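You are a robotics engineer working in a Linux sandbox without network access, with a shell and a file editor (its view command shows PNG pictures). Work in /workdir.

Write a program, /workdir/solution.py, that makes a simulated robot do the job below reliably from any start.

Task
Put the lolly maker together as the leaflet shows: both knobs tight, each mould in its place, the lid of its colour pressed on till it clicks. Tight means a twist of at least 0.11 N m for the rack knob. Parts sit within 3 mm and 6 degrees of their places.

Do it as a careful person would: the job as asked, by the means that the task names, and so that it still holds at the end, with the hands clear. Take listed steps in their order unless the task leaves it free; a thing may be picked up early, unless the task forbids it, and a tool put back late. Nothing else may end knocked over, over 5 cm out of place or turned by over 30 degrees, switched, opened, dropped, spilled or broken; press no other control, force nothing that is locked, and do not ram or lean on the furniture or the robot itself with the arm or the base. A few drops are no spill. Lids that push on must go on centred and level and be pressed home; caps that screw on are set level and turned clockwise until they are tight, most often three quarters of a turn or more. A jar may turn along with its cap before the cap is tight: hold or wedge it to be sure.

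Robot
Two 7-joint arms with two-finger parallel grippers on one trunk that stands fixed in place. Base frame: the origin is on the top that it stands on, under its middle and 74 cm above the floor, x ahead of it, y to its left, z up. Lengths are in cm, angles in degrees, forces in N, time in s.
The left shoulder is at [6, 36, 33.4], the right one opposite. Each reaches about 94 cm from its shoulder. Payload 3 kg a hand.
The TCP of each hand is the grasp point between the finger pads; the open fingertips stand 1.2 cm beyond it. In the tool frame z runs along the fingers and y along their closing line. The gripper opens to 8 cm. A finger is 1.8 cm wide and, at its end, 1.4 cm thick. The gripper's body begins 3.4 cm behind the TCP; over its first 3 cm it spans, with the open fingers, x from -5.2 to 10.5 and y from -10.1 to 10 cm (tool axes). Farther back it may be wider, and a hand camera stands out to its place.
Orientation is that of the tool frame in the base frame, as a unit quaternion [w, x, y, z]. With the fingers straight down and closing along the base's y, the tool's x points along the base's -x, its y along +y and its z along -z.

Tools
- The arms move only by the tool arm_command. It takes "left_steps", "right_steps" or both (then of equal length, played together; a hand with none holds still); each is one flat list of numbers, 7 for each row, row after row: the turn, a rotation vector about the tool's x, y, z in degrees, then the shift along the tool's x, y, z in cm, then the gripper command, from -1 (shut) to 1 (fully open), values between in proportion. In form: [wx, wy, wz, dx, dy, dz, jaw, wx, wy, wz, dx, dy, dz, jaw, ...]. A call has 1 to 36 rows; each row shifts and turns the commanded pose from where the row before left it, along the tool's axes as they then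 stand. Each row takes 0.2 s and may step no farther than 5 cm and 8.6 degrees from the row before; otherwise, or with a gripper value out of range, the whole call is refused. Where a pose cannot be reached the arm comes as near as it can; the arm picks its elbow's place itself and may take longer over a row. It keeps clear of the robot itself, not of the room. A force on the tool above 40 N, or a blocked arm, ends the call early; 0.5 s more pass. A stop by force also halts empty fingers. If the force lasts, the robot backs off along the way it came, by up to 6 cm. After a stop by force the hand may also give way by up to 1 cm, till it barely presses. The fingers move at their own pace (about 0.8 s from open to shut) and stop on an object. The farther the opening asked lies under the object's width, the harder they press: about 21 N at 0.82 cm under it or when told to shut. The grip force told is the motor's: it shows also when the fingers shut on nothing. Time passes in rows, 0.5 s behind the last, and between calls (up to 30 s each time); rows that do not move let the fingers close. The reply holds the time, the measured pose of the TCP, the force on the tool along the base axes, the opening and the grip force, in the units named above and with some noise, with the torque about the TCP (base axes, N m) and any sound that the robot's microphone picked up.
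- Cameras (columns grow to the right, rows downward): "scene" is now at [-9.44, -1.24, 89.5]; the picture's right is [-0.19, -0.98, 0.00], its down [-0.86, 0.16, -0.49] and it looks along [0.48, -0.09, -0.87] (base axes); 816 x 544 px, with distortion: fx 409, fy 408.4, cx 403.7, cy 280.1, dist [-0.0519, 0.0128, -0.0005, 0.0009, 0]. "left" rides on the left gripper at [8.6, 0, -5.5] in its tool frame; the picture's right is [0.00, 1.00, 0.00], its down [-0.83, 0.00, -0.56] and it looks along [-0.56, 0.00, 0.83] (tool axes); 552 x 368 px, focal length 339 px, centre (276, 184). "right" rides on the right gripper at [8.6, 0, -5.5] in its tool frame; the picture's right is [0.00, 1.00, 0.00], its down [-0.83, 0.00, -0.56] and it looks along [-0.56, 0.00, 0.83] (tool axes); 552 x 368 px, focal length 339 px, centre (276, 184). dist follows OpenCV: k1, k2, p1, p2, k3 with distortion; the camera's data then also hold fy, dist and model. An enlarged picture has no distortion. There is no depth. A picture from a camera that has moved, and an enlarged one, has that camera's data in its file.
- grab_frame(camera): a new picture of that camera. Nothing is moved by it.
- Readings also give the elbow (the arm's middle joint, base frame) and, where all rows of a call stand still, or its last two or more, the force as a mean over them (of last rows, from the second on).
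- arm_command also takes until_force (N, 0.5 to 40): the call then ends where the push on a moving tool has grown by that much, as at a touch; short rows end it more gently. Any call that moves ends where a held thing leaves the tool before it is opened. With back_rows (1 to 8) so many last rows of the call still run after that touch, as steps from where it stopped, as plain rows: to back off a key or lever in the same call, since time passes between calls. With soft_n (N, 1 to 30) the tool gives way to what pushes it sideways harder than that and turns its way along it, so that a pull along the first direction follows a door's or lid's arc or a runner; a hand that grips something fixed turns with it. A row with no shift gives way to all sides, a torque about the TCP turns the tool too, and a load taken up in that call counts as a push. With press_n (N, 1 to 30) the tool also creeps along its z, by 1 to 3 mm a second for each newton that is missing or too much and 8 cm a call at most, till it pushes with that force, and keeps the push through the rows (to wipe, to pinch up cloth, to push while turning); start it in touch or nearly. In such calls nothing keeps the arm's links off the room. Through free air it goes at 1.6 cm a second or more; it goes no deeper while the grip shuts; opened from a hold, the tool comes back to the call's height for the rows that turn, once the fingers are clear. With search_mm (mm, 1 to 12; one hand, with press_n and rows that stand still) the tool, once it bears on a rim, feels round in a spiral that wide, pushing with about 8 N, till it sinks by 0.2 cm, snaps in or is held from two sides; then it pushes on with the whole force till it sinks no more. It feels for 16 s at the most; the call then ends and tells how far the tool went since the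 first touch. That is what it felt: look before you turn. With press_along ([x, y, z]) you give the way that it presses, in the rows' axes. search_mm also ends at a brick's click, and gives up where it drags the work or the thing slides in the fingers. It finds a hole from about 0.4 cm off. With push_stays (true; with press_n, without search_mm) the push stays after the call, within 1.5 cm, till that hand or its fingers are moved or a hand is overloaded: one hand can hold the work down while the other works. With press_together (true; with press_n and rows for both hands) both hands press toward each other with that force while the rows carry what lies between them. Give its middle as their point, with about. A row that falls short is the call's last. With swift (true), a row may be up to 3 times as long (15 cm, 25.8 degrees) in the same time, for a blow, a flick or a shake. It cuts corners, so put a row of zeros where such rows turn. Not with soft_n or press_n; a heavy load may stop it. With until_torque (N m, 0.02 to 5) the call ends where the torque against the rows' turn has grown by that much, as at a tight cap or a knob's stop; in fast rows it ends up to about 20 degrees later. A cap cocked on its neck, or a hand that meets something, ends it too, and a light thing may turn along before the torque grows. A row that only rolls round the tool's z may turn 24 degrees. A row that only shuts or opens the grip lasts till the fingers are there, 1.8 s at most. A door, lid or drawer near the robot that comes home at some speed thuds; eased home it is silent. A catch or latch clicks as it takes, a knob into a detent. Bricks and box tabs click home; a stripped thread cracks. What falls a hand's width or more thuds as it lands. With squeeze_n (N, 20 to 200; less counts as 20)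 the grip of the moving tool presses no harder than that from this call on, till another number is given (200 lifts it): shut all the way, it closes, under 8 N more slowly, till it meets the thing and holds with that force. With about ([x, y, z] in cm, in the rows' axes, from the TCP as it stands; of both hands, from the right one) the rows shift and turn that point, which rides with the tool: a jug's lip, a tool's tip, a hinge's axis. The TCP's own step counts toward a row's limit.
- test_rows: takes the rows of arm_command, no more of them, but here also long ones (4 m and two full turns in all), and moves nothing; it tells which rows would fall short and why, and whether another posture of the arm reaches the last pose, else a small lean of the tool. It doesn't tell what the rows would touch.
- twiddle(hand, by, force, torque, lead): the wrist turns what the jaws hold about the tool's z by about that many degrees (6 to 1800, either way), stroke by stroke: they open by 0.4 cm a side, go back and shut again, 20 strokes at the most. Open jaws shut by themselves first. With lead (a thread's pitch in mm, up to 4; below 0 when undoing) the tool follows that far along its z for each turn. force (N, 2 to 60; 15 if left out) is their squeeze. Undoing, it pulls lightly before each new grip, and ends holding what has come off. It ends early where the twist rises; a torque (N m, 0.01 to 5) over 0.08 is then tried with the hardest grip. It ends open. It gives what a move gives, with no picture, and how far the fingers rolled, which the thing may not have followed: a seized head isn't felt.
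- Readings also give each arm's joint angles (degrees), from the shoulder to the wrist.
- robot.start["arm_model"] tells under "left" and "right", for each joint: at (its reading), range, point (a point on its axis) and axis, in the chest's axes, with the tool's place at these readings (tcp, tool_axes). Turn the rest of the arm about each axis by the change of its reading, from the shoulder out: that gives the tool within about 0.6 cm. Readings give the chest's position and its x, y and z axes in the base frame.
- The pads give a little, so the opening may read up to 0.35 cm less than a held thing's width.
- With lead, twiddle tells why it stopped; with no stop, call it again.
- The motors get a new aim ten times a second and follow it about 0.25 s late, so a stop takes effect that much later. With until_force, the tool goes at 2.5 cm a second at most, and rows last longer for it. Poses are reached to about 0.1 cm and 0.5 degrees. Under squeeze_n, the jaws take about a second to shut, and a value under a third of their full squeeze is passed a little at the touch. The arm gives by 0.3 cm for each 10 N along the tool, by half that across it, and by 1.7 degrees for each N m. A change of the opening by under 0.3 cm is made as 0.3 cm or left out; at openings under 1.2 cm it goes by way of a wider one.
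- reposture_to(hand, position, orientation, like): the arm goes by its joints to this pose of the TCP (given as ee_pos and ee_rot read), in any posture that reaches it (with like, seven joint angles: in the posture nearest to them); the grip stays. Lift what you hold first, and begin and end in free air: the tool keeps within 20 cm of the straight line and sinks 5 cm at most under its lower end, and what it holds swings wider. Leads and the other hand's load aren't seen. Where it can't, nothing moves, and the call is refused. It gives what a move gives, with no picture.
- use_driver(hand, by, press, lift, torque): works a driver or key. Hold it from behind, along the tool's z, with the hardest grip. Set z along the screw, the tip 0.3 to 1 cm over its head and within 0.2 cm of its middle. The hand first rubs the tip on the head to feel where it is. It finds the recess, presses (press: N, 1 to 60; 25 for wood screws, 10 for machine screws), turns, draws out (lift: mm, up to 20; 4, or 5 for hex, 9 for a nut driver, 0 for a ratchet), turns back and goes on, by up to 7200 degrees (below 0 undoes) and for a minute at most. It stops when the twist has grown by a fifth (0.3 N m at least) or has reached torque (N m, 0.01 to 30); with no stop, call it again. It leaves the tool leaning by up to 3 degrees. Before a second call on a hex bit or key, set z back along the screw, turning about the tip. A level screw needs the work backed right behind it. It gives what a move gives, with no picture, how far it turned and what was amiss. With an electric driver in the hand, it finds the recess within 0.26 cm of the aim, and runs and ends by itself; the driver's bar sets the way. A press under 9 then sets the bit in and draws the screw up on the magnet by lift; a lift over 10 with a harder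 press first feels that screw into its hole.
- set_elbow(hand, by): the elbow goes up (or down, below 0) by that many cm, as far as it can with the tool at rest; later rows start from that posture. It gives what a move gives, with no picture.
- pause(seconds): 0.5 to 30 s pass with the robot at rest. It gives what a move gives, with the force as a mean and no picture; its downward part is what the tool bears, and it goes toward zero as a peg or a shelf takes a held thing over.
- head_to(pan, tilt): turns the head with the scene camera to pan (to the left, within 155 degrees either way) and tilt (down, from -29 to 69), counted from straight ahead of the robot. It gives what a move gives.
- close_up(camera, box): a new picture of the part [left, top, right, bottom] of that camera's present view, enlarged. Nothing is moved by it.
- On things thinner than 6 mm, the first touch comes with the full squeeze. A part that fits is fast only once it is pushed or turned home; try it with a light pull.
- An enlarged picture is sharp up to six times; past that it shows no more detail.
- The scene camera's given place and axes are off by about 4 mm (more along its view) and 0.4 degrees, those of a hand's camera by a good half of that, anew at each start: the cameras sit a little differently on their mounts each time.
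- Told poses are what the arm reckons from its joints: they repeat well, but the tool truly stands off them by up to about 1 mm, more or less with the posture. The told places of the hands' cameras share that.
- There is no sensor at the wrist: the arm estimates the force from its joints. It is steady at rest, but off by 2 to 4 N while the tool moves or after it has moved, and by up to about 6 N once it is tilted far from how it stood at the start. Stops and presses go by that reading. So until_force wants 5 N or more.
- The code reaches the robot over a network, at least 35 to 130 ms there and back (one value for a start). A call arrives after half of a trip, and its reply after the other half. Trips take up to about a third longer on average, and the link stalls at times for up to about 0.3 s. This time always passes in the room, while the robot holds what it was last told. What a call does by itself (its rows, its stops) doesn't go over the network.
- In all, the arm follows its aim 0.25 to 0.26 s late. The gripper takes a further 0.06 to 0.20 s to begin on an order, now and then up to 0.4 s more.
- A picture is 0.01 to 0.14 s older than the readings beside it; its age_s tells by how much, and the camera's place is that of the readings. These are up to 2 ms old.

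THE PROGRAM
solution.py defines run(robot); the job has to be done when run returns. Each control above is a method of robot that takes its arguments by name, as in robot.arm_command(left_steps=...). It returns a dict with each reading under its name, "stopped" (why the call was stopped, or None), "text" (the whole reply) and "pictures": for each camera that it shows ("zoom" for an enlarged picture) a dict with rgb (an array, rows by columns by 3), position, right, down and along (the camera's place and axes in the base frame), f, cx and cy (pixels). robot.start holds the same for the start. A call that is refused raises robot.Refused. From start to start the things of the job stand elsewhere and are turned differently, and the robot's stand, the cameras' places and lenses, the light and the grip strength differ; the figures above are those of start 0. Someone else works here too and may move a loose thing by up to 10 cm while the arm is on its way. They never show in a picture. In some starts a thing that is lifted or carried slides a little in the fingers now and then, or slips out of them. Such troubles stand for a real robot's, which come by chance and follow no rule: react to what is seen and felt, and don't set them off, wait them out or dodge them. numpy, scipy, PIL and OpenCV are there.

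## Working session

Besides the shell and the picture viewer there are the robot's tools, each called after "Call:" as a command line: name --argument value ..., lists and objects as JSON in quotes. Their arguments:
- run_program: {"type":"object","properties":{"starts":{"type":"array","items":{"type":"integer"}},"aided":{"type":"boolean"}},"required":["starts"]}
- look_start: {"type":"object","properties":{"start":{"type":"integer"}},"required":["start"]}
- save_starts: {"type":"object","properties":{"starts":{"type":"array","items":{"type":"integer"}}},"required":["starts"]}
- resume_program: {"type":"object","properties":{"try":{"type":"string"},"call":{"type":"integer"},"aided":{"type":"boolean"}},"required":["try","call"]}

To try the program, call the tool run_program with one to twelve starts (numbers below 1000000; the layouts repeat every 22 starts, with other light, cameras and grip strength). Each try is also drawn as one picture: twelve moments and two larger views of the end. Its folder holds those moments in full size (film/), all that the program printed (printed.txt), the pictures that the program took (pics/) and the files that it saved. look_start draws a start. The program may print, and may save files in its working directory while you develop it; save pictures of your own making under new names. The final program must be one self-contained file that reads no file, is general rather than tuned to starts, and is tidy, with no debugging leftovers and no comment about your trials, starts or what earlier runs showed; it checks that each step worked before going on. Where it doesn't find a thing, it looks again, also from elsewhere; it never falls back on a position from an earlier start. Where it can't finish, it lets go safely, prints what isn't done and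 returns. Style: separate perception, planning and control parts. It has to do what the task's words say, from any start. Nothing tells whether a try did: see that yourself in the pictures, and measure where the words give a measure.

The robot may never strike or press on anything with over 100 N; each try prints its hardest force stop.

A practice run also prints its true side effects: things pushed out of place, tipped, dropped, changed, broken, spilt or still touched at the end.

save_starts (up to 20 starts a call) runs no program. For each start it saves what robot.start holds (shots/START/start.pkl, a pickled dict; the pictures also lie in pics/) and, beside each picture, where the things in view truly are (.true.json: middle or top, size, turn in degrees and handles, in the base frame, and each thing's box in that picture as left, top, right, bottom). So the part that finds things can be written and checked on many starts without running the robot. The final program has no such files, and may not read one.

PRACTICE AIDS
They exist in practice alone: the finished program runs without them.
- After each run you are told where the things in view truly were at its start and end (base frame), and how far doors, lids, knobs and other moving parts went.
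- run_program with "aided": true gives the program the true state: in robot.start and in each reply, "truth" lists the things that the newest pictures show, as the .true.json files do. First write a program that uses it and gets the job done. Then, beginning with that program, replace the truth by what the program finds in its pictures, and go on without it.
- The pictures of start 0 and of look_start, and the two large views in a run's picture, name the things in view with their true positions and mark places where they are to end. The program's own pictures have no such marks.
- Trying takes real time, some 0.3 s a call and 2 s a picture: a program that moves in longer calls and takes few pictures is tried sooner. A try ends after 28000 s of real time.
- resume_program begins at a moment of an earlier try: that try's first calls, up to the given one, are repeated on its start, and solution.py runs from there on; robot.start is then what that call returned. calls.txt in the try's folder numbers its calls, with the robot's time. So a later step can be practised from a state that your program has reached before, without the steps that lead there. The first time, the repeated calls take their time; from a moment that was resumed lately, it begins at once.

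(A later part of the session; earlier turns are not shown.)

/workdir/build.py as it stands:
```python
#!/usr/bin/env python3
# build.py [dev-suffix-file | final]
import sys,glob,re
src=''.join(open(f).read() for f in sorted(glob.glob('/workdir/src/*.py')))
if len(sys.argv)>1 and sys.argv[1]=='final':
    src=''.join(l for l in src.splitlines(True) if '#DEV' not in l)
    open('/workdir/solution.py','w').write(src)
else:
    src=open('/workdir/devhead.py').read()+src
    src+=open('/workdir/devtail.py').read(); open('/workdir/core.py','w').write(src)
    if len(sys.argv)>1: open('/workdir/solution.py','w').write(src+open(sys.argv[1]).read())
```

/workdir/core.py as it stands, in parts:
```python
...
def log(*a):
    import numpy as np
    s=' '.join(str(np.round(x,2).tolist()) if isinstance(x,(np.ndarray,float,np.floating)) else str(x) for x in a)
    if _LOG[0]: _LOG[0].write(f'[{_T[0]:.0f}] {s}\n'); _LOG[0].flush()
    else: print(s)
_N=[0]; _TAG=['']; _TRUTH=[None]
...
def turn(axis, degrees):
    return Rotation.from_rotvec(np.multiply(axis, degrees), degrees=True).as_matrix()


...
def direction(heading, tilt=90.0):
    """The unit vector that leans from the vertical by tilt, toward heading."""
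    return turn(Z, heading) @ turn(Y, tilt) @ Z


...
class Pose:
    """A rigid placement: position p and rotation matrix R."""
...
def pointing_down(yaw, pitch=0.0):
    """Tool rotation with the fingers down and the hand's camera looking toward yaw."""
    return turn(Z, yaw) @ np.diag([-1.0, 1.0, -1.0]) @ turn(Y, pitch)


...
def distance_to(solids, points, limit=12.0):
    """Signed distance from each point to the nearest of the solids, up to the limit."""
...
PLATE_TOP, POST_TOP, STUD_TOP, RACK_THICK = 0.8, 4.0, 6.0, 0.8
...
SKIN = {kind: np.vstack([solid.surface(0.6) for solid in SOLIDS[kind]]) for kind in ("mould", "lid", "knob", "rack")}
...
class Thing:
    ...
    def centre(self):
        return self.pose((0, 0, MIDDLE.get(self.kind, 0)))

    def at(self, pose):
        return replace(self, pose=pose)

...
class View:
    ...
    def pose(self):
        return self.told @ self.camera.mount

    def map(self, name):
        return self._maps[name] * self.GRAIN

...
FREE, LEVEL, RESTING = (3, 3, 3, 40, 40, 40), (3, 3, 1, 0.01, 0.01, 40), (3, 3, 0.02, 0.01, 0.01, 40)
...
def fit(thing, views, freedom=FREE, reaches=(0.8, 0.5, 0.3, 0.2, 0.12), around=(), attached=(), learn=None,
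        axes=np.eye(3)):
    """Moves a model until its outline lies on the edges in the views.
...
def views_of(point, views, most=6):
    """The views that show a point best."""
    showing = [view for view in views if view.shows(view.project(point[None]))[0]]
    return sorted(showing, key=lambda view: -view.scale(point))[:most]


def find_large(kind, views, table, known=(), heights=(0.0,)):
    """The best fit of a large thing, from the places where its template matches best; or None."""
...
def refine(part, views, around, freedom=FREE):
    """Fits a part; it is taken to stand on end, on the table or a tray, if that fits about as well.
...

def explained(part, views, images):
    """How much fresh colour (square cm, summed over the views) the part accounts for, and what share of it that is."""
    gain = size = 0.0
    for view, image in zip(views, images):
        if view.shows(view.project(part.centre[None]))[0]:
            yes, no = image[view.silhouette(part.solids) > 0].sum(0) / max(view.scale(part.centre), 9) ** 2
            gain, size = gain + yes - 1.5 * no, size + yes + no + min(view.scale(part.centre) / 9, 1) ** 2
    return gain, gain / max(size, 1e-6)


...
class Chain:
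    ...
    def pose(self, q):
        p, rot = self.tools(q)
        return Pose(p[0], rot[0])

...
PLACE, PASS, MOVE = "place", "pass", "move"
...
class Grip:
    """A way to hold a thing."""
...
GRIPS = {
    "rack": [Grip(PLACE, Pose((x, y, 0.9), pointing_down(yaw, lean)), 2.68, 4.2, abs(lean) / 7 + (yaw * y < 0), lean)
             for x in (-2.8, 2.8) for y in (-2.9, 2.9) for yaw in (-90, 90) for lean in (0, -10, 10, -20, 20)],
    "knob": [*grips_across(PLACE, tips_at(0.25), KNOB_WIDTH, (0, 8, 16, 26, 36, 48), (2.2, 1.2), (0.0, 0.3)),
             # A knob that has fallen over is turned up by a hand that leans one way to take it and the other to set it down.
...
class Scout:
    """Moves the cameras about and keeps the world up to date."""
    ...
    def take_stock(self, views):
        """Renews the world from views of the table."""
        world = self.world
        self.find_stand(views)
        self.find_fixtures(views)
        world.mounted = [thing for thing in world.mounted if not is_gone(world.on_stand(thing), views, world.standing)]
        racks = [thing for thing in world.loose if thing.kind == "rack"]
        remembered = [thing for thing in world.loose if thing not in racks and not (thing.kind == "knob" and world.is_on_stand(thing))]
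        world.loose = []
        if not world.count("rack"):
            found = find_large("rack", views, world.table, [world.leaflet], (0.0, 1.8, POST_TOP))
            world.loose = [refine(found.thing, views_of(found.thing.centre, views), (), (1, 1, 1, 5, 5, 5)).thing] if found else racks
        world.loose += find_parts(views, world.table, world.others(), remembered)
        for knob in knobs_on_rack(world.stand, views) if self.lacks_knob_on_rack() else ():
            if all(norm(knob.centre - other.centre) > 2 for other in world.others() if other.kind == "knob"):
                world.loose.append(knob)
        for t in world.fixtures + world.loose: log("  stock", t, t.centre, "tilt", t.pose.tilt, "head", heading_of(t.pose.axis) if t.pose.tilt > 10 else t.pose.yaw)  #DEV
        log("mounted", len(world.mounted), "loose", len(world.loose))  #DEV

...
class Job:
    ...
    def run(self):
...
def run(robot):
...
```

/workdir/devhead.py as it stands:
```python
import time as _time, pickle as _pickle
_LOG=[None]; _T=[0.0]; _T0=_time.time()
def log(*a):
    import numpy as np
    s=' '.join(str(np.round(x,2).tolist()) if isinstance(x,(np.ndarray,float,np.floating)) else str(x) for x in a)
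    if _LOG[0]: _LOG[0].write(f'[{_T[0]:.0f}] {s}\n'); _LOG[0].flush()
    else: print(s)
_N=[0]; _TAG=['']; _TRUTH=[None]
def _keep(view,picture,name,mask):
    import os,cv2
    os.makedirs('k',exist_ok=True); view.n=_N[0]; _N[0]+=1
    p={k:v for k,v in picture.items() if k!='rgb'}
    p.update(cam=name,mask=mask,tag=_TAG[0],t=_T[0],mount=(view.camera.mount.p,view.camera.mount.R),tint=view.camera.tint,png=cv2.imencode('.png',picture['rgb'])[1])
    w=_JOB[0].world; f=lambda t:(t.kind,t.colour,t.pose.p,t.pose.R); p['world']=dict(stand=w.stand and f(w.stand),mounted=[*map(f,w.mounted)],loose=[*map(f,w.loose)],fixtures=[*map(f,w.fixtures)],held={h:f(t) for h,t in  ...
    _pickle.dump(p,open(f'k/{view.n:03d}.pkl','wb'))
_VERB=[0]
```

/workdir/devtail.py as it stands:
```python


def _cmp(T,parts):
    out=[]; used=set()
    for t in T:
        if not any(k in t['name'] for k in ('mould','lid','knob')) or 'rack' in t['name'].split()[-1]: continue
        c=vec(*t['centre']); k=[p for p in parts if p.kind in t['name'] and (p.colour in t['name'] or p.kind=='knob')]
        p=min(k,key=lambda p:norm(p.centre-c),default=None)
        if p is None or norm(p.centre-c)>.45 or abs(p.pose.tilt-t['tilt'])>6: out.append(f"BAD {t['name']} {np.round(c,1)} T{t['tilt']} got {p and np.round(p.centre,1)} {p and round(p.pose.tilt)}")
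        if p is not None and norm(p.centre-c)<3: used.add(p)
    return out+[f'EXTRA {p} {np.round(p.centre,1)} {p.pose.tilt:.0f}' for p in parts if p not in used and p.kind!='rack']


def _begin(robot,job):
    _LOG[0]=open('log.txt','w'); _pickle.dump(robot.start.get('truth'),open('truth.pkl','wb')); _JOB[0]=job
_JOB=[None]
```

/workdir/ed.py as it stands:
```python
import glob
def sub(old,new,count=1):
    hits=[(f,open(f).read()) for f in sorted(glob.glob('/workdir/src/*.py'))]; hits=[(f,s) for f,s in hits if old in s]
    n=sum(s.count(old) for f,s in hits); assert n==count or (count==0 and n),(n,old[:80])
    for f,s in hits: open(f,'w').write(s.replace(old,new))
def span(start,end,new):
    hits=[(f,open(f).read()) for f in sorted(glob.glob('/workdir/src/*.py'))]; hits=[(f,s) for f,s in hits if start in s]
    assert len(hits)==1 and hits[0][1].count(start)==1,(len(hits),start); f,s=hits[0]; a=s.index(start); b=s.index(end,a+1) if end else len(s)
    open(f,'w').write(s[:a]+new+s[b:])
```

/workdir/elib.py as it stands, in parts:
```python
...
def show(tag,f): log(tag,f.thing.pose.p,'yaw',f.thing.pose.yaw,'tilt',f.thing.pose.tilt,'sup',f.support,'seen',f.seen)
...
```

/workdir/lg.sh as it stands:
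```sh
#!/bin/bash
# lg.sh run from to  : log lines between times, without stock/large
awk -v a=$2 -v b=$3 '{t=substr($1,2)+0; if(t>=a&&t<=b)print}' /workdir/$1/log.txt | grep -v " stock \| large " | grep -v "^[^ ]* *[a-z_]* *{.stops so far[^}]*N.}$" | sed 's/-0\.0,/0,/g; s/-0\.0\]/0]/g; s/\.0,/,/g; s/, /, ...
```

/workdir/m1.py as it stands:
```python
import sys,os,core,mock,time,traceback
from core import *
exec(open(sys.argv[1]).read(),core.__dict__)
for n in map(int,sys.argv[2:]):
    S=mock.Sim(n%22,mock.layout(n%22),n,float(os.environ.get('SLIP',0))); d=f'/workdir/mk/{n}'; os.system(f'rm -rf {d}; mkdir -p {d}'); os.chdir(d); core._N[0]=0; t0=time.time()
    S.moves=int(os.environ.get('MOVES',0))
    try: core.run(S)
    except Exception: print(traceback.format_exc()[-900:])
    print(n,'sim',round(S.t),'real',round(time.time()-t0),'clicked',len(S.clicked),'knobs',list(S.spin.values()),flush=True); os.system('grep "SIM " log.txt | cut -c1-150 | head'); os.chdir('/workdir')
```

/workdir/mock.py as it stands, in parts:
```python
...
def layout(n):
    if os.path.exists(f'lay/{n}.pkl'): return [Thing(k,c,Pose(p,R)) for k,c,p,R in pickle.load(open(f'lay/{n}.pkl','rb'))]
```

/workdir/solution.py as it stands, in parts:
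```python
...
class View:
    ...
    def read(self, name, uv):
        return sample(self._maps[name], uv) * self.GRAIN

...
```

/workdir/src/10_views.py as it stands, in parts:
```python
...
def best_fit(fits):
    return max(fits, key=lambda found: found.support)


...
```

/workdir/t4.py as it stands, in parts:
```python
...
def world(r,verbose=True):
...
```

```bash
cd /workdir; ./lg.sh runs/028_start99 215 330 200; grep "stock rack\|large rack" runs/028_start99/log.txt | head -8; cat runs/028_start99/printed.txt
```

```text
[220] stand [0.02,0.08,-0.01] 0.03 sup 0.92 0.55
[220] pick rack [22.16,-17.31,1.75] tilt 0.0 left place 0 2.68 4.2 cost 4.43 [6.96,31.19,63.74,131.08,-43.2,42.7,-123.37]
[225] confirm rack [22.16,-17.31,1.75] shift 0.03 sup 1.0 0.73 share 0.36
[225] joint [22.15,-17.29,1.79] tilt 0.0 sup 0.91
[230] advance left short [-0.06,0.04,-0.01] force [1.5,1.5,1.0]
[231] closed left gap 2.66 for 2.68 force [0.2,0.1,-0.5]
[234] held [0.02,0,-0.02] [-0.37,0.11,-0.11] sup 0.98 0.26 1 gap 2.66
[234] STEP the rack
[234] place left [42.27,4.51,4.91] tilt 0.38 4.18 cost 1.42 [-5.76,11.02,45.16,140.97,-14.06,32.07,-15.68]
[241] held [0.08,0,0.03] [0,0.22,-0.06] sup 0.91 0.27 1 gap 2.66
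[241] stand [0,0,0.0] 0.0 sup 0.0 0.0
[241] stand [-0.02,-0.06,0.0] 0.12 sup 1.0 0.52
[244] STOP row 7 (left hand): the held thing left the tool 
[244] TROUBLE the rack slipped out of the left hand 
[259] stand [-0.04,0.04,-0.01] 0.14 sup 0.59 0.87
[259] mounted 0 loose 15
[259] STEP the left knob
[259] pick knob [68.95,-0.62,0.75] tilt 0.0 right place 0 2.62 4.82 cost 3.36 [30.81,43.34,-1.9,83.37,1.63,53.31,-25.03]
[275] confirm knob [68.95,-0.62,0.75] shift 0.08 sup 1.0 1.0 share 0.81
[275] joint [68.94,-0.65,0.75] tilt 0.0 sup 0.99
[280] advance right short [-0.01,-0.03,0.03] force [0.6,-0.6,1.2]
[281] closed right gap 2.54 for 2.62 force [0.7,-0.2,1.1]
[285] held [0.01,0,-0.03] [-0.01,-0.83,0.0] sup 1.0 0.45 1 gap 2.54
[285] STEP the left knob
[285] place right [33.75,3.98,6.22] tilt 0.83 4.02 cost 1.84 [-22.21,33.83,74.76,137.07,-49.73,44.11,-169.27]
[293] held [-0.02,0,-0.02] [0,1.39,0.0] sup 1.0 0.44 1 gap 2.54
[293] stand [0.11,-0.02,0.0] 0.31 sup 0.98 0.39
[297] advance right short [-0.01,-0.02,0] force [-0.3,0.5,1.5]
[297] held [-0.01,0,0.0] [0.01,-0.44,0] sup 0.94 0.39 1 gap 2.54
[297] stand [0.05,-0.06,0] 0.07 sup 0.96 0.31
[304] STOP row 12 (right hand): force 
[304] sunk [-0.03,0,0.63] force [-0.1,-1,2.1]
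[308] stand [-0.04,0.02,0] 0.27 sup 0.89 0.37
[308] seated knob [-0.01,0.02,0.7] tilt 0.02 sup 1.0 0.65
[308] STEP the left knob
[322] stand [-0.14,0.02,0] -0.4 sup 0.98 0.51
[329] advance left short [0.05,-0.01,0.02] force [0.1,0.6,1.3]
[330] closed left gap 2.59 for 2.6 force [0.1,0.5,1.9]
[330] screw right [20.29,11.19,33.66,140.02,-11.99,31.19,-20.22] [-30.62,26.91,55.65,129.63,-35.49,40.06,-105.09]
[192]   large rack [22.39, -17.16, 1.8] 45.0 0.8199999928474426 -> [22.16, -17.31, 1.75] 45.03 0.91 0.84
[192]   stock rack [22.16, -17.31, 1.75] tilt 0.0 head 45.04
[259]   large rack [43.39, 8.34, 4.0] 24.0 0.7599999904632568 -> [43.68, 8.33, 3.93] 23.92 0.97 0.93
[259]   stock rack [43.68, 8.33, 3.93] tilt 0.0 head 23.92
Trouble with the rack: the rack slipped out of the left hand.
The lolly maker is put together.
```

```bash
cd /workdir; cat > _e.py <<'E'
from ed import *
sub('''    "rack": [Grip(PLACE, Pose((x, y, 0.9), pointing_down(yaw, lean)), 2.68, 4.2, abs(lean) / 7 + (yaw * y < 0), lean)
             for x in (-2.8, 2.8) for y in (-2.9, 2.9) for yaw in (-90, 90) for lean in (0, -10, 10, -20, 20)],
''','''    "rack": [Grip(PLACE, Pose((x, y, z), pointing_down(yaw, lean)), 2.68, 4.2,
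                  abs(lean) / 7 + (yaw * y < 0) + 12 * (z - 0.9), lean)
             for x in (-2.8, 2.8) for y in (-2.9, 2.9) for yaw in (-90, 90) for lean in (0, -10, 10, -20, 20)
             for z in (0.9, 1.4, 1.6)],
''')
sub('''            found = find_large("rack", views, world.table, [world.leaflet], (0.0, 1.8, POST_TOP))
            if found:
                racks = [refine(found.thing, views_of(found.thing.centre, views), (), (1, 1, 1, 5, 5, 5)).thing]
            world.loose += racks
''','''            world.loose += find_rack(views, world.table, world.leaflet) or racks
''')
sub('''def explained(part, views, images):''','''def find_rack(views, table, leaflet):
    """The loose rack, which lies level or else leans on something, as a list that is empty if it does not show."""
    found = find_large("rack", views, table, [leaflet], (0.0, 1.8, POST_TOP))
    if not found:
        return []
    rack, near, freedom = found.thing, views_of(found.thing.centre, views), (1, 1, 1, 5, 5, 5)
    found = refine(rack, near, (), freedom)
    if found.support < 0.75:
        starts = [Pose((*rack.centre[:2], height), turn(direction(heading), tilt) @ rack.pose.R)
                  for heading in range(0, 360, 45) for tilt, height in ((12, 2), (20, 4), (32, 4))]
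        leaning = best_fit(fit(rack.at(pose), near, FREE, (1.5, 1.2, 0.8, 0.5, 0.3)) for pose in starts)
        found = best_fit([found, refine(leaning.thing, near, (), freedom)])
    log("  rack", found.thing.centre, found.thing.pose.tilt, found.support)  #DEV
    return [found.thing]


def explained(part, views, images):''')
E
python _e.py; ./build.py d0.py; cat > m2.py <<'E'
# mock: rack is let go on purpose and lands as told
import sys,os,core,mock,time,traceback
from core import *
_s=core.leaflet_steps; core.leaflet_steps=lambda p:_s(p)[:1]
for spec in sys.argv[1:]:
    n,dx,dy,z,yaw,head,tilt=map(float,spec.split(',')); n=int(n)
    S=mock.Sim(n%22,mock.layout(n%22),n,0); d=f'/workdir/mk/{n}'; os.system(f'rm -rf {d}; mkdir -p {d}'); os.chdir(d); core._N[0]=0; t0=time.time()
    b0=core.Scout.get_bearings
    def gb(self):
        b0(self); r=[t for t in S.things if t.kind=='rack'][0]; r.pose=S.stand.pose@Pose((dx,dy,z),turn(direction(head),tilt)@turn(Z,yaw)); print('true',r.centre.round(2),r.pose.tilt, 'lowest',r.pose(SKIN['rack'])[:,2].min().round(2),'stand',distance_to(S.stand.solids,r.pose(SKIN['rack'])).min().round(2))
    core.Scout.get_bearings=gb
    try: core.run(S)
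    except Exception: print(traceback.format_exc()[-900:])
    core.Scout.get_bearings=b0
    print(n,'sim',round(S.t),'real',round(time.time()-t0),flush=True); os.system('grep "SIM \\|\\]   rack\\|pick" log.txt | cut -c1-150 | head'); os.chdir('/workdir')
E
export OMP_NUM_THREADS=1; (timeout 500 python m2.py 0,0,-1,0.8,80,0,0 1,8,1,3.4,10,90,-22 > o1.txt 2>&1 & timeout 500 python m2.py 2,0,13,0,5,0,0 3,4,3,4.0,60,30,-25 > o2.txt 2>&1; wait); cat o1.txt o2.txt | cut -c1-200
```

```text
true [47.14 -0.37  0.8 ] 0.0 lowest 0.8 stand 0.0
The lolly maker is put together.
0 sim 229 real 50
[186]   rack [47.17, -0.36, 0.79] 0.0 0.95
[190] pick rack [47.17, -0.36, 0.79] tilt 0.0 right place 0 2.68 4.2 cost 13.46 [-18.55, 30.32, 61.91, 130.49, -41.58, 42.16, -136.93]
true [49.69 10.16  3.4 ] 21.999999999999996 lowest -1.09 stand -0.39
The lolly maker is put together.
1 sim 231 real 56
[186]   rack [49.7, 10.17, 3.4] 22.11 0.84
[194] pick rack [49.7, 10.17, 3.4] tilt 22.11 left place 0 2.68 4.2 cost 5.0 [13.25, 14.73, 19.16, 129.26, -41.49, 42.93, 38.2]
[202] SIM collision rack table -0.59 [53.19, 10.94, 5.93]
[202] SIM collision rack stand -0.39 [53.19, 10.94, 6.43]
true [37.93 14.68  0.  ] 0.0 lowest 0.0 stand 1.09
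The lolly maker is put together.
2 sim 285 real 58
[238]   rack [37.92, 14.68, -0.0] 0.0 0.82
[246] pick rack [37.92, 14.68, -0.0] tilt 0.0 left place 0 2.68 4.2 cost 10.34 [29.42, 0.44, 1.84, 152.69, -0.03, 26.87, -19.74]
[255] SIM collision rack leaflet -0.2 [41.93, 14.19, 1.9]
true [44.86  9.79  4.  ] 24.99999999999999 lowest 0.25 stand 1.07
The lolly maker is put together.
3 sim 241 real 51
[201]   rack [44.86, 9.79, 3.98] 25.01 0.9
[205] pick rack [44.86, 9.79, 3.98] tilt 25.01 right place 0 2.68 4.2 cost 4.74 [11.01, 20.63, 39.47, 129.19, -65.16, 35.44, -104.95]
```

```bash
cd /workdir; export OMP_NUM_THREADS=1; (timeout 570 python m1.py d0.py 2 > o1.txt 2>&1 & SLIP=0.004 timeout 570 python m1.py d0.py 19 > o2.txt 2>&1; wait); cat o1.txt o2.txt | cut -c1-200; cat d0.py
```

```text
The lolly maker is put together.
2 sim 1108 real 230 clicked 6 knobs [2000, 2000]
Trouble with the rack: the rack slipped out of the left hand.
Trouble with the right knob: the knob slipped out of the left hand.
Trouble with the right knob: the knob slipped out of the left hand.
Trouble with the yellow lid at the front right: the yellow lid slipped out of the right hand.
The lolly maker is put together.
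19 sim 1269 real 303 clicked 6 knobs [2000, 2000]
[215] SIM slip rack
[215] SIM falls rack [49.19, 3.23, 10.93]
[254] SIM collision rack stand -0.54 [52.86, 0.61, 2.89]
[481] SIM slip knob
[481] SIM falls knob [57.2, 10.41, 12.72]
[509] SIM slip knob
[509] SIM falls knob [57.24, 10.41, 10.07]
[1160] SIM slip yellow lid
[1160] SIM falls yellow lid [55.32, 4.88, 11.0]
```

```bash
cd /workdir; ./build.py d0.py; python -c "import ast;ast.parse(open('solution.py').read())"; wc -l solution.py; pgrep -a python
```

```text
2894 solution.py
```

Call:
run_program --starts '[209,217,200,203,210,214,219]'

```text
start 209: the program ran to its end; ended at 1296 s after 903 calls; force stops 0; side effects: none; picture: runs/040_start209/film.png
truly, at the start (base frame, cm): lolly stand middle [43.8, 8.2, 3.0], turned 23.0 degrees; mould rack middle [22.3, -17.3, 2.2], turned 45.0 degrees; red lolly mould middle [29.0, -27.9, 4.1], turned -64.0 degrees; yellow lolly mould middle [24.5, -0.9, 3.3], turned 132.0 degrees; green lolly mould middle [18.5, -38.7, 1.5], turned 146.0 degrees; green lolly mould middle [44.3, -15.1, 3.3], turned -140.0 degrees; red lolly mould middle [28.4, -35.9, 4.1], turned -61.0 degrees; yellow lolly mould middle [55.1, -6.4, 3.3], turned -157.0 degrees; rack knob middle [81.3, 10.7, 0.8], turned -131.0 degrees; rack knob middle [69.0, -0.7, 0.8], turned 23.0 degrees; red lolly lid middle [71.4, 22.6, 5.5], turned 45.0 degrees; yellow lolly lid middle [70.3, 13.6, 3.1], turned 114.0 degrees; green lolly lid middle [71.4, 33.2, 5.5], turned 45.0 degrees; green lolly lid middle [78.8, 21.8, 3.1], turned 126.0 degrees; red lolly lid middle [66.1, 27.9, 5.5], turned 45.0 degrees; yellow lolly lid middle [76.7, 27.9, 5.5], turned 45.0 degrees
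truly, at the end (base frame, cm): lolly stand middle [43.9, 8.2, 3.0], turned 24.0 degrees; mould rack middle [44.0, 8.3, 4.4], turned 24.0 degrees; red lolly mould middle [37.7, 8.6, 4.1], turned -41.0 degrees; yellow lolly mould middle [24.5, -0.9, 3.3], turned 132.0 degrees; green lolly mould middle [18.5, -38.7, 1.5], turned 146.0 degrees; green lolly mould middle [47.9, 13.2, 4.1], turned -126.0 degrees; red lolly mould middle [28.4, -35.9, 4.1], turned -61.0 degrees; yellow lolly mould middle [42.9, 11.0, 4.1], turned -150.0 degrees; rack knob middle [53.8, 12.6, 5.5], turned 15.0 degrees; rack knob middle [34.0, 3.9, 5.5], turned -169.0 degrees; red lolly lid middle [71.4, 22.6, 5.5], turned 45.0 degrees; yellow lolly lid middle [70.3, 13.6, 3.1], turned 114.0 degrees; green lolly lid middle [71.4, 33.2, 5.5], turned 45.0 degrees; green lolly lid middle [78.8, 21.8, 3.1], turned 126.0 degrees; red lolly lid middle [66.1, 27.9, 5.5], turned 45.0 degrees; yellow lolly lid middle [76.7, 27.9, 5.5], turned 45.0 degrees
Trouble with the green mould at the front left: the left hand is stopped on its way in.
Trouble with the green mould at the front left: no mould for it is to be got at.
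Trouble with the green mould at the front left: no mould for it is to be got at.
Trouble with the green mould at the front left: no mould for it is to be got at.
Trouble with the green mould at the front left: no mould for it is to be got at.
Trouble with the green mould at the front left: no mould for it is to be got at.
Trouble with the green mould at the front left: no mould for it is to be got at.
Trouble with the green mould at the front left: no mould for it is to be got at.
Trouble with the green mould at the front left: no mould for it is to be got at.
Trouble with the green mould at the front left: no mould for it is to be got at.
Trouble with the green mould at the front left: no mould for it is to be got at.
Not done: the green mould at the front left, the red mould at the front middle, the yellow mould at the front right, the red lid at the back left, the yellow lid at the back middle, the green lid at the back right, the green lid at the front left, the red lid at the front middle, the yellow lid at the front right.

start 217: the program ran to its end; ended at 1296 s after 994 calls; force stops 0; side effects: none; picture: runs/040_start217/film.png
truly, at the start (base frame, cm): lolly stand middle [49.2, 3.2, 3.0], turned 42.0 degrees; mould rack middle [22.3, -17.3, 2.2], turned 45.0 degrees; red lolly mould middle [28.1, -24.9, 4.1], turned 45.0 degrees; yellow lolly mould middle [18.7, -7.8, 3.3], turned 14.0 degrees; green lolly mould middle [50.4, -21.4, 3.3], turned -124.0 degrees; green lolly mould middle [41.0, -28.1, 3.3], turned -63.0 degrees; red lolly mould middle [26.3, -35.4, 4.1], turned 137.0 degrees; yellow lolly mould middle [49.9, -12.9, 3.3], turned -88.0 degrees; rack knob middle [65.2, 36.4, 0.9], turned -34.0 degrees; rack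 knob middle [83.0, 23.4, 1.6], turned -174.0 degrees; red lolly lid middle [72.5, 16.9, 3.1], turned -149.0 degrees; yellow lolly lid middle [56.6, 28.1, 2.3], turned -128.0 degrees; green lolly lid middle [71.2, 32.7, 5.5], turned 46.0 degrees; green lolly lid middle [72.5, 7.7, 3.1], turned -160.0 degrees; red lolly lid middle [65.9, 27.3, 5.5], turned 46.0 degrees; yellow lolly lid middle [76.6, 27.5, 5.5], turned 46.0 degrees
truly, at the end (base frame, cm): lolly stand middle [49.2, 2.8, 3.0], turned 42.0 degrees; mould rack middle [49.1, 2.8, 4.4], turned 42.0 degrees; red lolly mould middle [43.1, 1.1, 4.1], turned 49.0 degrees; yellow lolly mould middle [55.3, 4.4, 4.1], turned -161.0 degrees; green lolly mould middle [51.5, 8.7, 4.1], turned -118.0 degrees; green lolly mould middle [46.9, -3.1, 4.1], turned 14.0 degrees; red lolly mould middle [51.0, 0.7, 4.1], turned 91.0 degrees; yellow lolly mould middle [47.3, 4.9, 4.1], turned -61.0 degrees; rack knob middle [41.1, -4.4, 5.5], turned -162.0 degrees; rack knob middle [57.2, 10.0, 5.5], turned 90.0 degrees; red lolly lid middle [51.0, 0.7, 6.7], turned -136.0 degrees; yellow lolly lid middle [55.3, 4.4, 6.7], turned -135.0 degrees; green lolly lid middle [51.5, 8.7, 6.7], turned 12.0 degrees; green lolly lid middle [46.9, -3.1, 6.7], turned -137.0 degrees; red lolly lid middle [43.1, 1.1, 6.7], turned -66.0 degrees; yellow lolly lid middle [47.3, 4.9, 6.7], turned 4.0 degrees
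The lolly maker is put together.

start 200: the program ran to its end; ended at 1559 s after 1109 calls; force stops 0; side effects: none; picture: runs/040_start200/film.png
truly, at the start (base frame, cm): lolly stand middle [45.2, 3.9, 3.0], turned 34.0 degrees; mould rack middle [22.3, -17.3, 2.2], turned 45.0 degrees; red lolly mould middle [28.1, -24.9, 4.1], turned 45.0 degrees; yellow lolly mould middle [59.6, -8.8, 3.3], turned -144.0 degrees; green lolly mould middle [43.4, -28.9, 3.3], turned 129.0 degrees; green lolly mould middle [37.5, -15.6, 4.1], turned -124.0 degrees; red lolly mould middle [24.9, -44.5, 3.3], turned 114.0 degrees; yellow lolly mould middle [49.5, -11.2, 3.3], turned -157.0 degrees; rack knob middle [70.3, 14.8, 1.6], turned 39.0 degrees; rack knob middle [86.8, 16.9, 0.8], turned -155.0 degrees; red lolly lid middle [71.4, 22.6, 5.5], turned 45.0 degrees; yellow lolly lid middle [56.8, 32.6, 2.3], turned 136.0 degrees; green lolly lid middle [71.4, 33.2, 5.5], turned 45.0 degrees; green lolly lid middle [66.0, 38.2, 2.2], turned -122.0 degrees; red lolly lid middle [66.1, 27.9, 5.5], turned 45.0 degrees; yellow lolly lid middle [76.7, 27.9, 5.5], turned 45.0 degrees
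truly, at the end (base frame, cm): lolly stand middle [43.7, 7.5, 3.0], turned 14.0 degrees; mould rack middle [43.7, 7.6, 4.4], turned 14.0 degrees; red lolly mould middle [37.6, 9.0, 4.1], turned 64.0 degrees; yellow lolly mould middle [43.1, 10.3, 4.1], turned -126.0 degrees; green lolly mould middle [48.5, 11.6, 4.1], turned -110.0 degrees; green lolly mould middle [39.0, 3.4, 4.1], turned -151.0 degrees; red lolly mould middle [44.4, 4.7, 4.1], turned 137.0 degrees; yellow lolly mould middle [49.9, 6.1, 4.1], turned -146.0 degrees; rack knob middle [33.2, 4.9, 5.5], turned 102.0 degrees; rack knob middle [54.2, 10.1, 5.5], turned -60.0 degrees; red lolly lid middle [44.4, 4.7, 6.7], turned -8.0 degrees; yellow lolly lid middle [49.9, 6.1, 6.7], turned -16.0 degrees; green lolly lid middle [48.5, 11.6, 6.7], turned 10.0 degrees; green lolly lid middle [39.0, 3.4, 6.7], turned 35.0 degrees; red lolly lid middle [37.6, 9.0, 6.7], turned 0.0 degrees; yellow lolly lid middle [43.1, 10.3, 6.7], turned 1.0 degrees
Trouble with the left knob: the right hand has missed the knob.
The lolly maker is put together.

start 203: the program ran to its end; ended at 1355 s after 1039 calls; force stops 0; side effects: none; picture: runs/040_start203/film.png
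truly, at the start (base frame, cm): lolly stand middle [44.1, 1.1, 3.0], turned 45.0 degrees; mould rack middle [22.3, -17.3, 2.2], turned 45.0 degrees; red lolly mould middle [28.1, -24.9, 4.1], turned 45.0 degrees; yellow lolly mould middle [58.9, -8.7, 3.3], turned 178.0 degrees; green lolly mould middle [23.4, -41.1, 3.3], turned -85.0 degrees; green lolly mould middle [46.8, -16.5, 3.3], turned 168.0 degrees; red lolly mould middle [25.0, -32.6, 4.1], turned -69.0 degrees; yellow lolly mould middle [22.8, -2.4, 3.3], turned 111.0 degrees; rack knob middle [79.9, 11.5, 1.1], turned 107.0 degrees; rack knob middle [73.3, 6.3, 1.6], turned 68.0 degrees; red lolly lid middle [71.4, 22.6, 5.5], turned 45.0 degrees; yellow lolly lid middle [67.9, -3.8, 2.3], turned -78.0 degrees; green lolly lid middle [71.4, 33.2, 5.5], turned 45.0 degrees; green lolly lid middle [66.1, 49.1, 2.3], turned -127.0 degrees; red lolly lid middle [66.1, 27.9, 5.5], turned 45.0 degrees; yellow lolly lid middle [76.7, 27.9, 5.5], turned 45.0 degrees
truly, at the end (base frame, cm): lolly stand middle [45.9, 2.4, 3.0], turned 46.0 degrees; mould rack middle [45.9, 2.4, 4.4], turned 45.0 degrees; red lolly mould middle [39.9, 0.4, 4.1], turned 49.0 degrees; yellow lolly mould middle [43.9, 4.5, 4.1], turned -149.0 degrees; green lolly mould middle [44.1, -3.6, 4.1], turned -70.0 degrees; green lolly mould middle [47.7, 8.4, 4.1], turned -165.0 degrees; red lolly mould middle [48.0, 0.5, 4.1], turned -115.0 degrees; yellow lolly mould middle [51.9, 4.5, 4.1], turned 171.0 degrees; rack knob middle [53.4, 10.2, 5.5], turned 148.0 degrees; rack knob middle [38.3, -5.3, 5.5], turned -48.0 degrees; red lolly lid middle [48.0, 0.5, 6.7], turned -6.0 degrees; yellow lolly lid middle [51.9, 4.5, 6.7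], turned -132.0 degrees; green lolly lid middle [47.7, 8.4, 6.7], turned -3.0 degrees; green lolly lid middle [44.1, -3.6, 6.7], turned 6.0 degrees; red lolly lid middle [39.9, 0.4, 6.7], turned -16.0 degrees; yellow lolly lid middle [43.9, 4.5, 6.7], turned 38.0 degrees
Trouble with the right knob: the stand is not where it was.
The lolly maker is put together.

start 210: the program ran to its end; ended at 1302 s after 1001 calls; force stops 0; side effects: none; picture: runs/040_start210/film.png
truly, at the start (base frame, cm): lolly stand middle [48.2, 4.9, 3.0], turned 45.0 degrees; mould rack middle [18.9, -16.2, 2.2], turned 47.0 degrees; red lolly mould middle [28.4, -21.3, 4.1], turned 121.0 degrees; yellow lolly mould middle [52.4, -8.7, 3.3], turned 28.0 degrees; green lolly mould middle [24.1, -38.8, 4.1], turned -34.0 degrees; green lolly mould middle [35.5, -25.0, 4.1], turned 144.0 degrees; red lolly mould middle [22.7, -29.7, 4.1], turned -113.0 degrees; yellow lolly mould middle [50.1, -16.2, 3.3], turned -108.0 degrees; rack knob middle [85.6, 24.7, 1.6], turned 29.0 degrees; rack knob middle [73.5, 10.3, 1.6], turned 163.0 degrees; red lolly lid middle [71.9, 22.0, 5.5], turned 41.0 degrees; yellow lolly lid middle [87.1, 18.4, 3.1], turned 92.0 degrees; green lolly lid middle [72.6, 32.6, 5.5], turned 41.0 degrees; green lolly lid middle [66.1, -5.1, 2.3], turned 20.0 degrees; red lolly lid middle [67.0, 27.6, 5.5], turned 41.0 degrees; yellow lolly lid middle [77.6, 27.0, 5.5], turned 41.0 degrees
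truly, at the end (base frame, cm): lolly stand middle [49.2, 5.9, 3.0], turned 45.0 degrees; mould rack middle [49.2, 6.0, 4.4], turned 45.0 degrees; red lolly mould middle [43.3, 4.0, 4.1], turned 140.0 degrees; yellow lolly mould middle [47.2, 8.0, 4.1], turned 34.0 degrees; green lolly mould middle [47.3, -0.1, 4.1], turned -51.0 degrees; green lolly mould middle [51.2, 11.9, 4.1], turned 176.0 degrees; red lolly mould middle [51.3, 3.8, 4.1], turned -150.0 degrees; yellow lolly mould middle [55.3, 7.9, 4.1], turned 4.0 degrees; rack knob middle [56.8, 13.5, 5.5], turned 166.0 degrees; rack knob middle [41.5, -1.7, 5.5], turned -98.0 degrees; red lolly lid middle [51.3, 3.8, 6.7], turned 10.0 degrees; yellow lolly lid middle [55.3, 7.9, 6.7], turned -128.0 degrees; green lolly lid middle [51.2, 11.9, 6.7], turned 11.0 degrees; green lolly lid middle [47.3, -0.1, 6.7], turned 24.0 degrees; red lolly lid middle [43.3, 4.0, 6.7], turned -34.0 degrees; yellow lolly lid middle [47.2, 8.0, 6.7], turned 10.0 degrees
The lolly maker is put together.

start 214: the program ran to its end; ended at 1496 s after 1067 calls; force stops 1, the hardest at 46 N; side effects: none; picture: runs/040_start214/film.png
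truly, at the start (base frame, cm): lolly stand middle [44.0, 7.6, 3.0], turned 51.0 degrees; mould rack middle [20.3, -15.4, 2.2], turned 35.0 degrees; red lolly mould middle [24.8, -23.9, 4.1], turned 35.0 degrees; yellow lolly mould middle [60.7, -4.9, 3.3], turned -135.0 degrees; green lolly mould middle [39.9, -31.1, 3.3], turned 133.0 degrees; green lolly mould middle [51.2, -7.2, 3.3], turned -82.0 degrees; red lolly mould middle [19.9, -33.5, 4.1], turned 105.0 degrees; yellow lolly mould middle [49.8, -17.0, 3.3], turned -115.0 degrees; rack knob middle [84.9, 15.3, 0.8], turned -172.0 degrees; rack knob middle [54.2, 28.1, 0.8], turned 111.0 degrees; red lolly lid middle [71.4, 22.6, 5.5], turned 45.0 degrees; yellow lolly lid middle [61.6, 37.1, 2.3], turned 143.0 degrees; green lolly lid middle [71.4, 33.2, 5.5], turned 45.0 degrees; green lolly lid middle [82.8, 9.9, 2.3], turned -11.0 degrees; red lolly lid middle [66.1, 27.9, 5.5], turned 45.0 degrees; yellow lolly lid middle [76.7, 27.9, 5.5], turned 45.0 degrees
truly, at the end (base frame, cm): lolly stand middle [43.1, 8.3, 3.0], turned 58.0 degrees; mould rack middle [43.1, 8.2, 4.4], turned 58.0 degrees; red lolly mould middle [37.7, 5.1, 4.1], turned -44.0 degrees; yellow lolly mould middle [40.7, 9.8, 4.1], turned -65.0 degrees; green lolly mould middle [42.6, 2.0, 4.1], turned 47.0 degrees; green lolly mould middle [43.7, 14.6, 4.1], turned -53.0 degrees; red lolly mould middle [45.6, 6.7, 4.1], turned 109.0 degrees; yellow lolly mould middle [48.6, 11.5, 4.1], turned -64.0 degrees; rack knob middle [48.9, 17.4, 5.5], turned -6.0 degrees; rack knob middle [37.3, -0.9, 5.5], turned -7.0 degrees; red lolly lid middle [37.7, 5.1, 6.7], turned -10.0 degrees; yellow lolly lid middle [48.6, 11.5, 6.7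], turned -122.0 degrees; green lolly lid middle [43.7, 14.6, 6.7], turned 22.0 degrees; green lolly lid middle [42.6, 2.0, 6.7], turned -5.0 degrees; red lolly lid middle [45.6, 6.7, 6.7], turned 6.0 degrees; yellow lolly lid middle [40.7, 9.8, 6.7], turned 18.0 degrees
Trouble with the rack: the rack slipped out of the left hand.
Trouble with the yellow mould at the back middle: the yellow mould slipped out of the right hand.
The lolly maker is put together.

start 219: the program ran to its end; ended at 1540 s after 1175 calls; force stops 0; side effects: none; picture: runs/040_start219/film.png
truly, at the start (base frame, cm): lolly stand middle [43.6, 6.5, 3.0], turned 35.0 degrees; mould rack middle [20.6, -17.0, 2.2], turned 46.0 degrees; red lolly mould middle [26.6, -24.4, 4.1], turned 46.0 degrees; yellow lolly mould middle [51.3, -17.2, 3.3], turned 155.0 degrees; green lolly mould middle [19.8, -32.6, 4.1], turned -4.0 degrees; green lolly mould middle [55.5, -7.0, 3.3], turned 26.0 degrees; red lolly mould middle [26.8, -36.5, 4.1], turned 128.0 degrees; yellow lolly mould middle [32.9, -18.4, 4.1], turned 145.0 degrees; rack knob middle [80.1, 14.5, 1.6], turned 54.0 degrees; rack knob middle [72.0, 40.9, 1.6], turned -30.0 degrees; red lolly lid middle [72.5, 18.5, 3.1], turned 45.0 degrees; yellow lolly lid middle [59.6, 33.3, 1.8], turned 85.0 degrees; green lolly lid middle [71.4, 33.2, 5.5], turned 45.0 degrees; green lolly lid middle [61.9, 36.9, 2.3], turned -142.0 degrees; red lolly lid middle [66.1, 27.9, 5.5], turned 45.0 degrees; yellow lolly lid middle [76.7, 27.9, 5.5], turned 45.0 degrees
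truly, at the end (base frame, cm): lolly stand middle [44.3, 6.3, 3.0], turned 33.0 degrees; mould rack middle [44.2, 6.3, 4.4], turned -147.0 degrees; red lolly mould middle [38.0, 5.8, 4.1], turned 2.0 degrees; yellow lolly mould middle [42.8, 8.7, 4.1], turned -171.0 degrees; green lolly mould middle [41.2, 0.9, 4.1], turned -30.0 degrees; green lolly mould middle [47.5, 11.8, 4.1], turned 30.0 degrees; red lolly mould middle [45.9, 3.9, 4.1], turned 84.0 degrees; yellow lolly mould middle [50.6, 6.9, 4.1], turned -86.0 degrees; rack knob middle [53.4, 12.1, 5.5], turned -78.0 degrees; rack knob middle [35.2, 0.4, 5.5], turned 41.0 degrees; red lolly lid middle [45.9, 3.9, 6.7], turned 89.0 degrees; yellow lolly lid middle [50.6, 6.9, 6.7], turned 112.0 degrees; green lolly lid middle [47.5, 11.8, 6.7], turned 5.0 degrees; green lolly lid middle [41.2, 0.9, 6.7], turned 6.0 degrees; red lolly lid middle [38.0, 5.8, 6.7], turned -29.0 degrees; yellow lolly lid middle [42.8, 8.7, 6.7], turned -5.0 degrees
Trouble with the right knob: the left hand has missed the knob.
The lolly maker is put together.
```

```bash
cd /workdir && ls runs | tail -12 && cat lg.sh && wc -l src/*.py && cat runs/040_start209/printed.txt | head -50
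```

```text
036_start168
036_start187
037_start151
038_start187
039_start157
040_start200
040_start203
040_start209
040_start210
040_start214
040_start217
040_start219
#!/bin/bash
# lg.sh run from to  : log lines between times, without stock/large
awk -v a=$2 -v b=$3 '{t=substr($1,2)+0; if(t>=a&&t<=b)print}' /workdir/$1/log.txt | grep -v " stock \| large " | grep -v "^[^ ]* *[a-z_]* *{.stops so far[^}]*N.}$" | sed 's/-0\.0,/0,/g; s/-0\.0\]/0]/g; s/\.0,/,/g; s/, /,/g; s/   */ /g' | sed -E 's/([0-9]\.[0-9]{2})[0-9]+/\1/g' | sed 's/STOP stopped in row/STOP row/; s/the force on the tool changed by as much as was asked/force/; s/arm_command //' | cut -c1-${4:-170}
   221 src/00_base.py
    75 src/05_things.py
   336 src/10_views.py
   484 src/12_search.py
    41 src/15_world.py
   262 src/20_kin.py
   354 src/25_grips.py
   124 src/30_control.py
    64 src/32_motion.py
    41 src/35_eyes.py
   293 src/40_scout.py
   373 src/45_handler.py
   193 src/50_job.py
  2861 total
Trouble with the green mould at the front left: the left hand is stopped on its way in.
Trouble with the green mould at the front left: no mould for it is to be got at.
Trouble with the green mould at the front left: no mould for it is to be got at.
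Trouble with the green mould at the front left: no mould for it is to be got at.
Trouble with the green mould at the front left: no mould for it is to be got at.
Trouble with the green mould at the front left: no mould for it is to be got at.
Trouble with the green mould at the front left: no mould for it is to be got at.
Trouble with the green mould at the front left: no mould for it is to be got at.
Trouble with the green mould at the front left: no mould for it is to be got at.
Trouble with the green mould at the front left: no mould for it is to be got at.
Trouble with the green mould at the front left: no mould for it is to be got at.
Not done: the green mould at the front left, the red mould at the front middle, the yellow mould at the front right, the red lid at the back left, the yellow lid at the back middle, the green lid at the back right, the green lid at the front left, the red lid at the front middle, the yellow lid at the front right.
```

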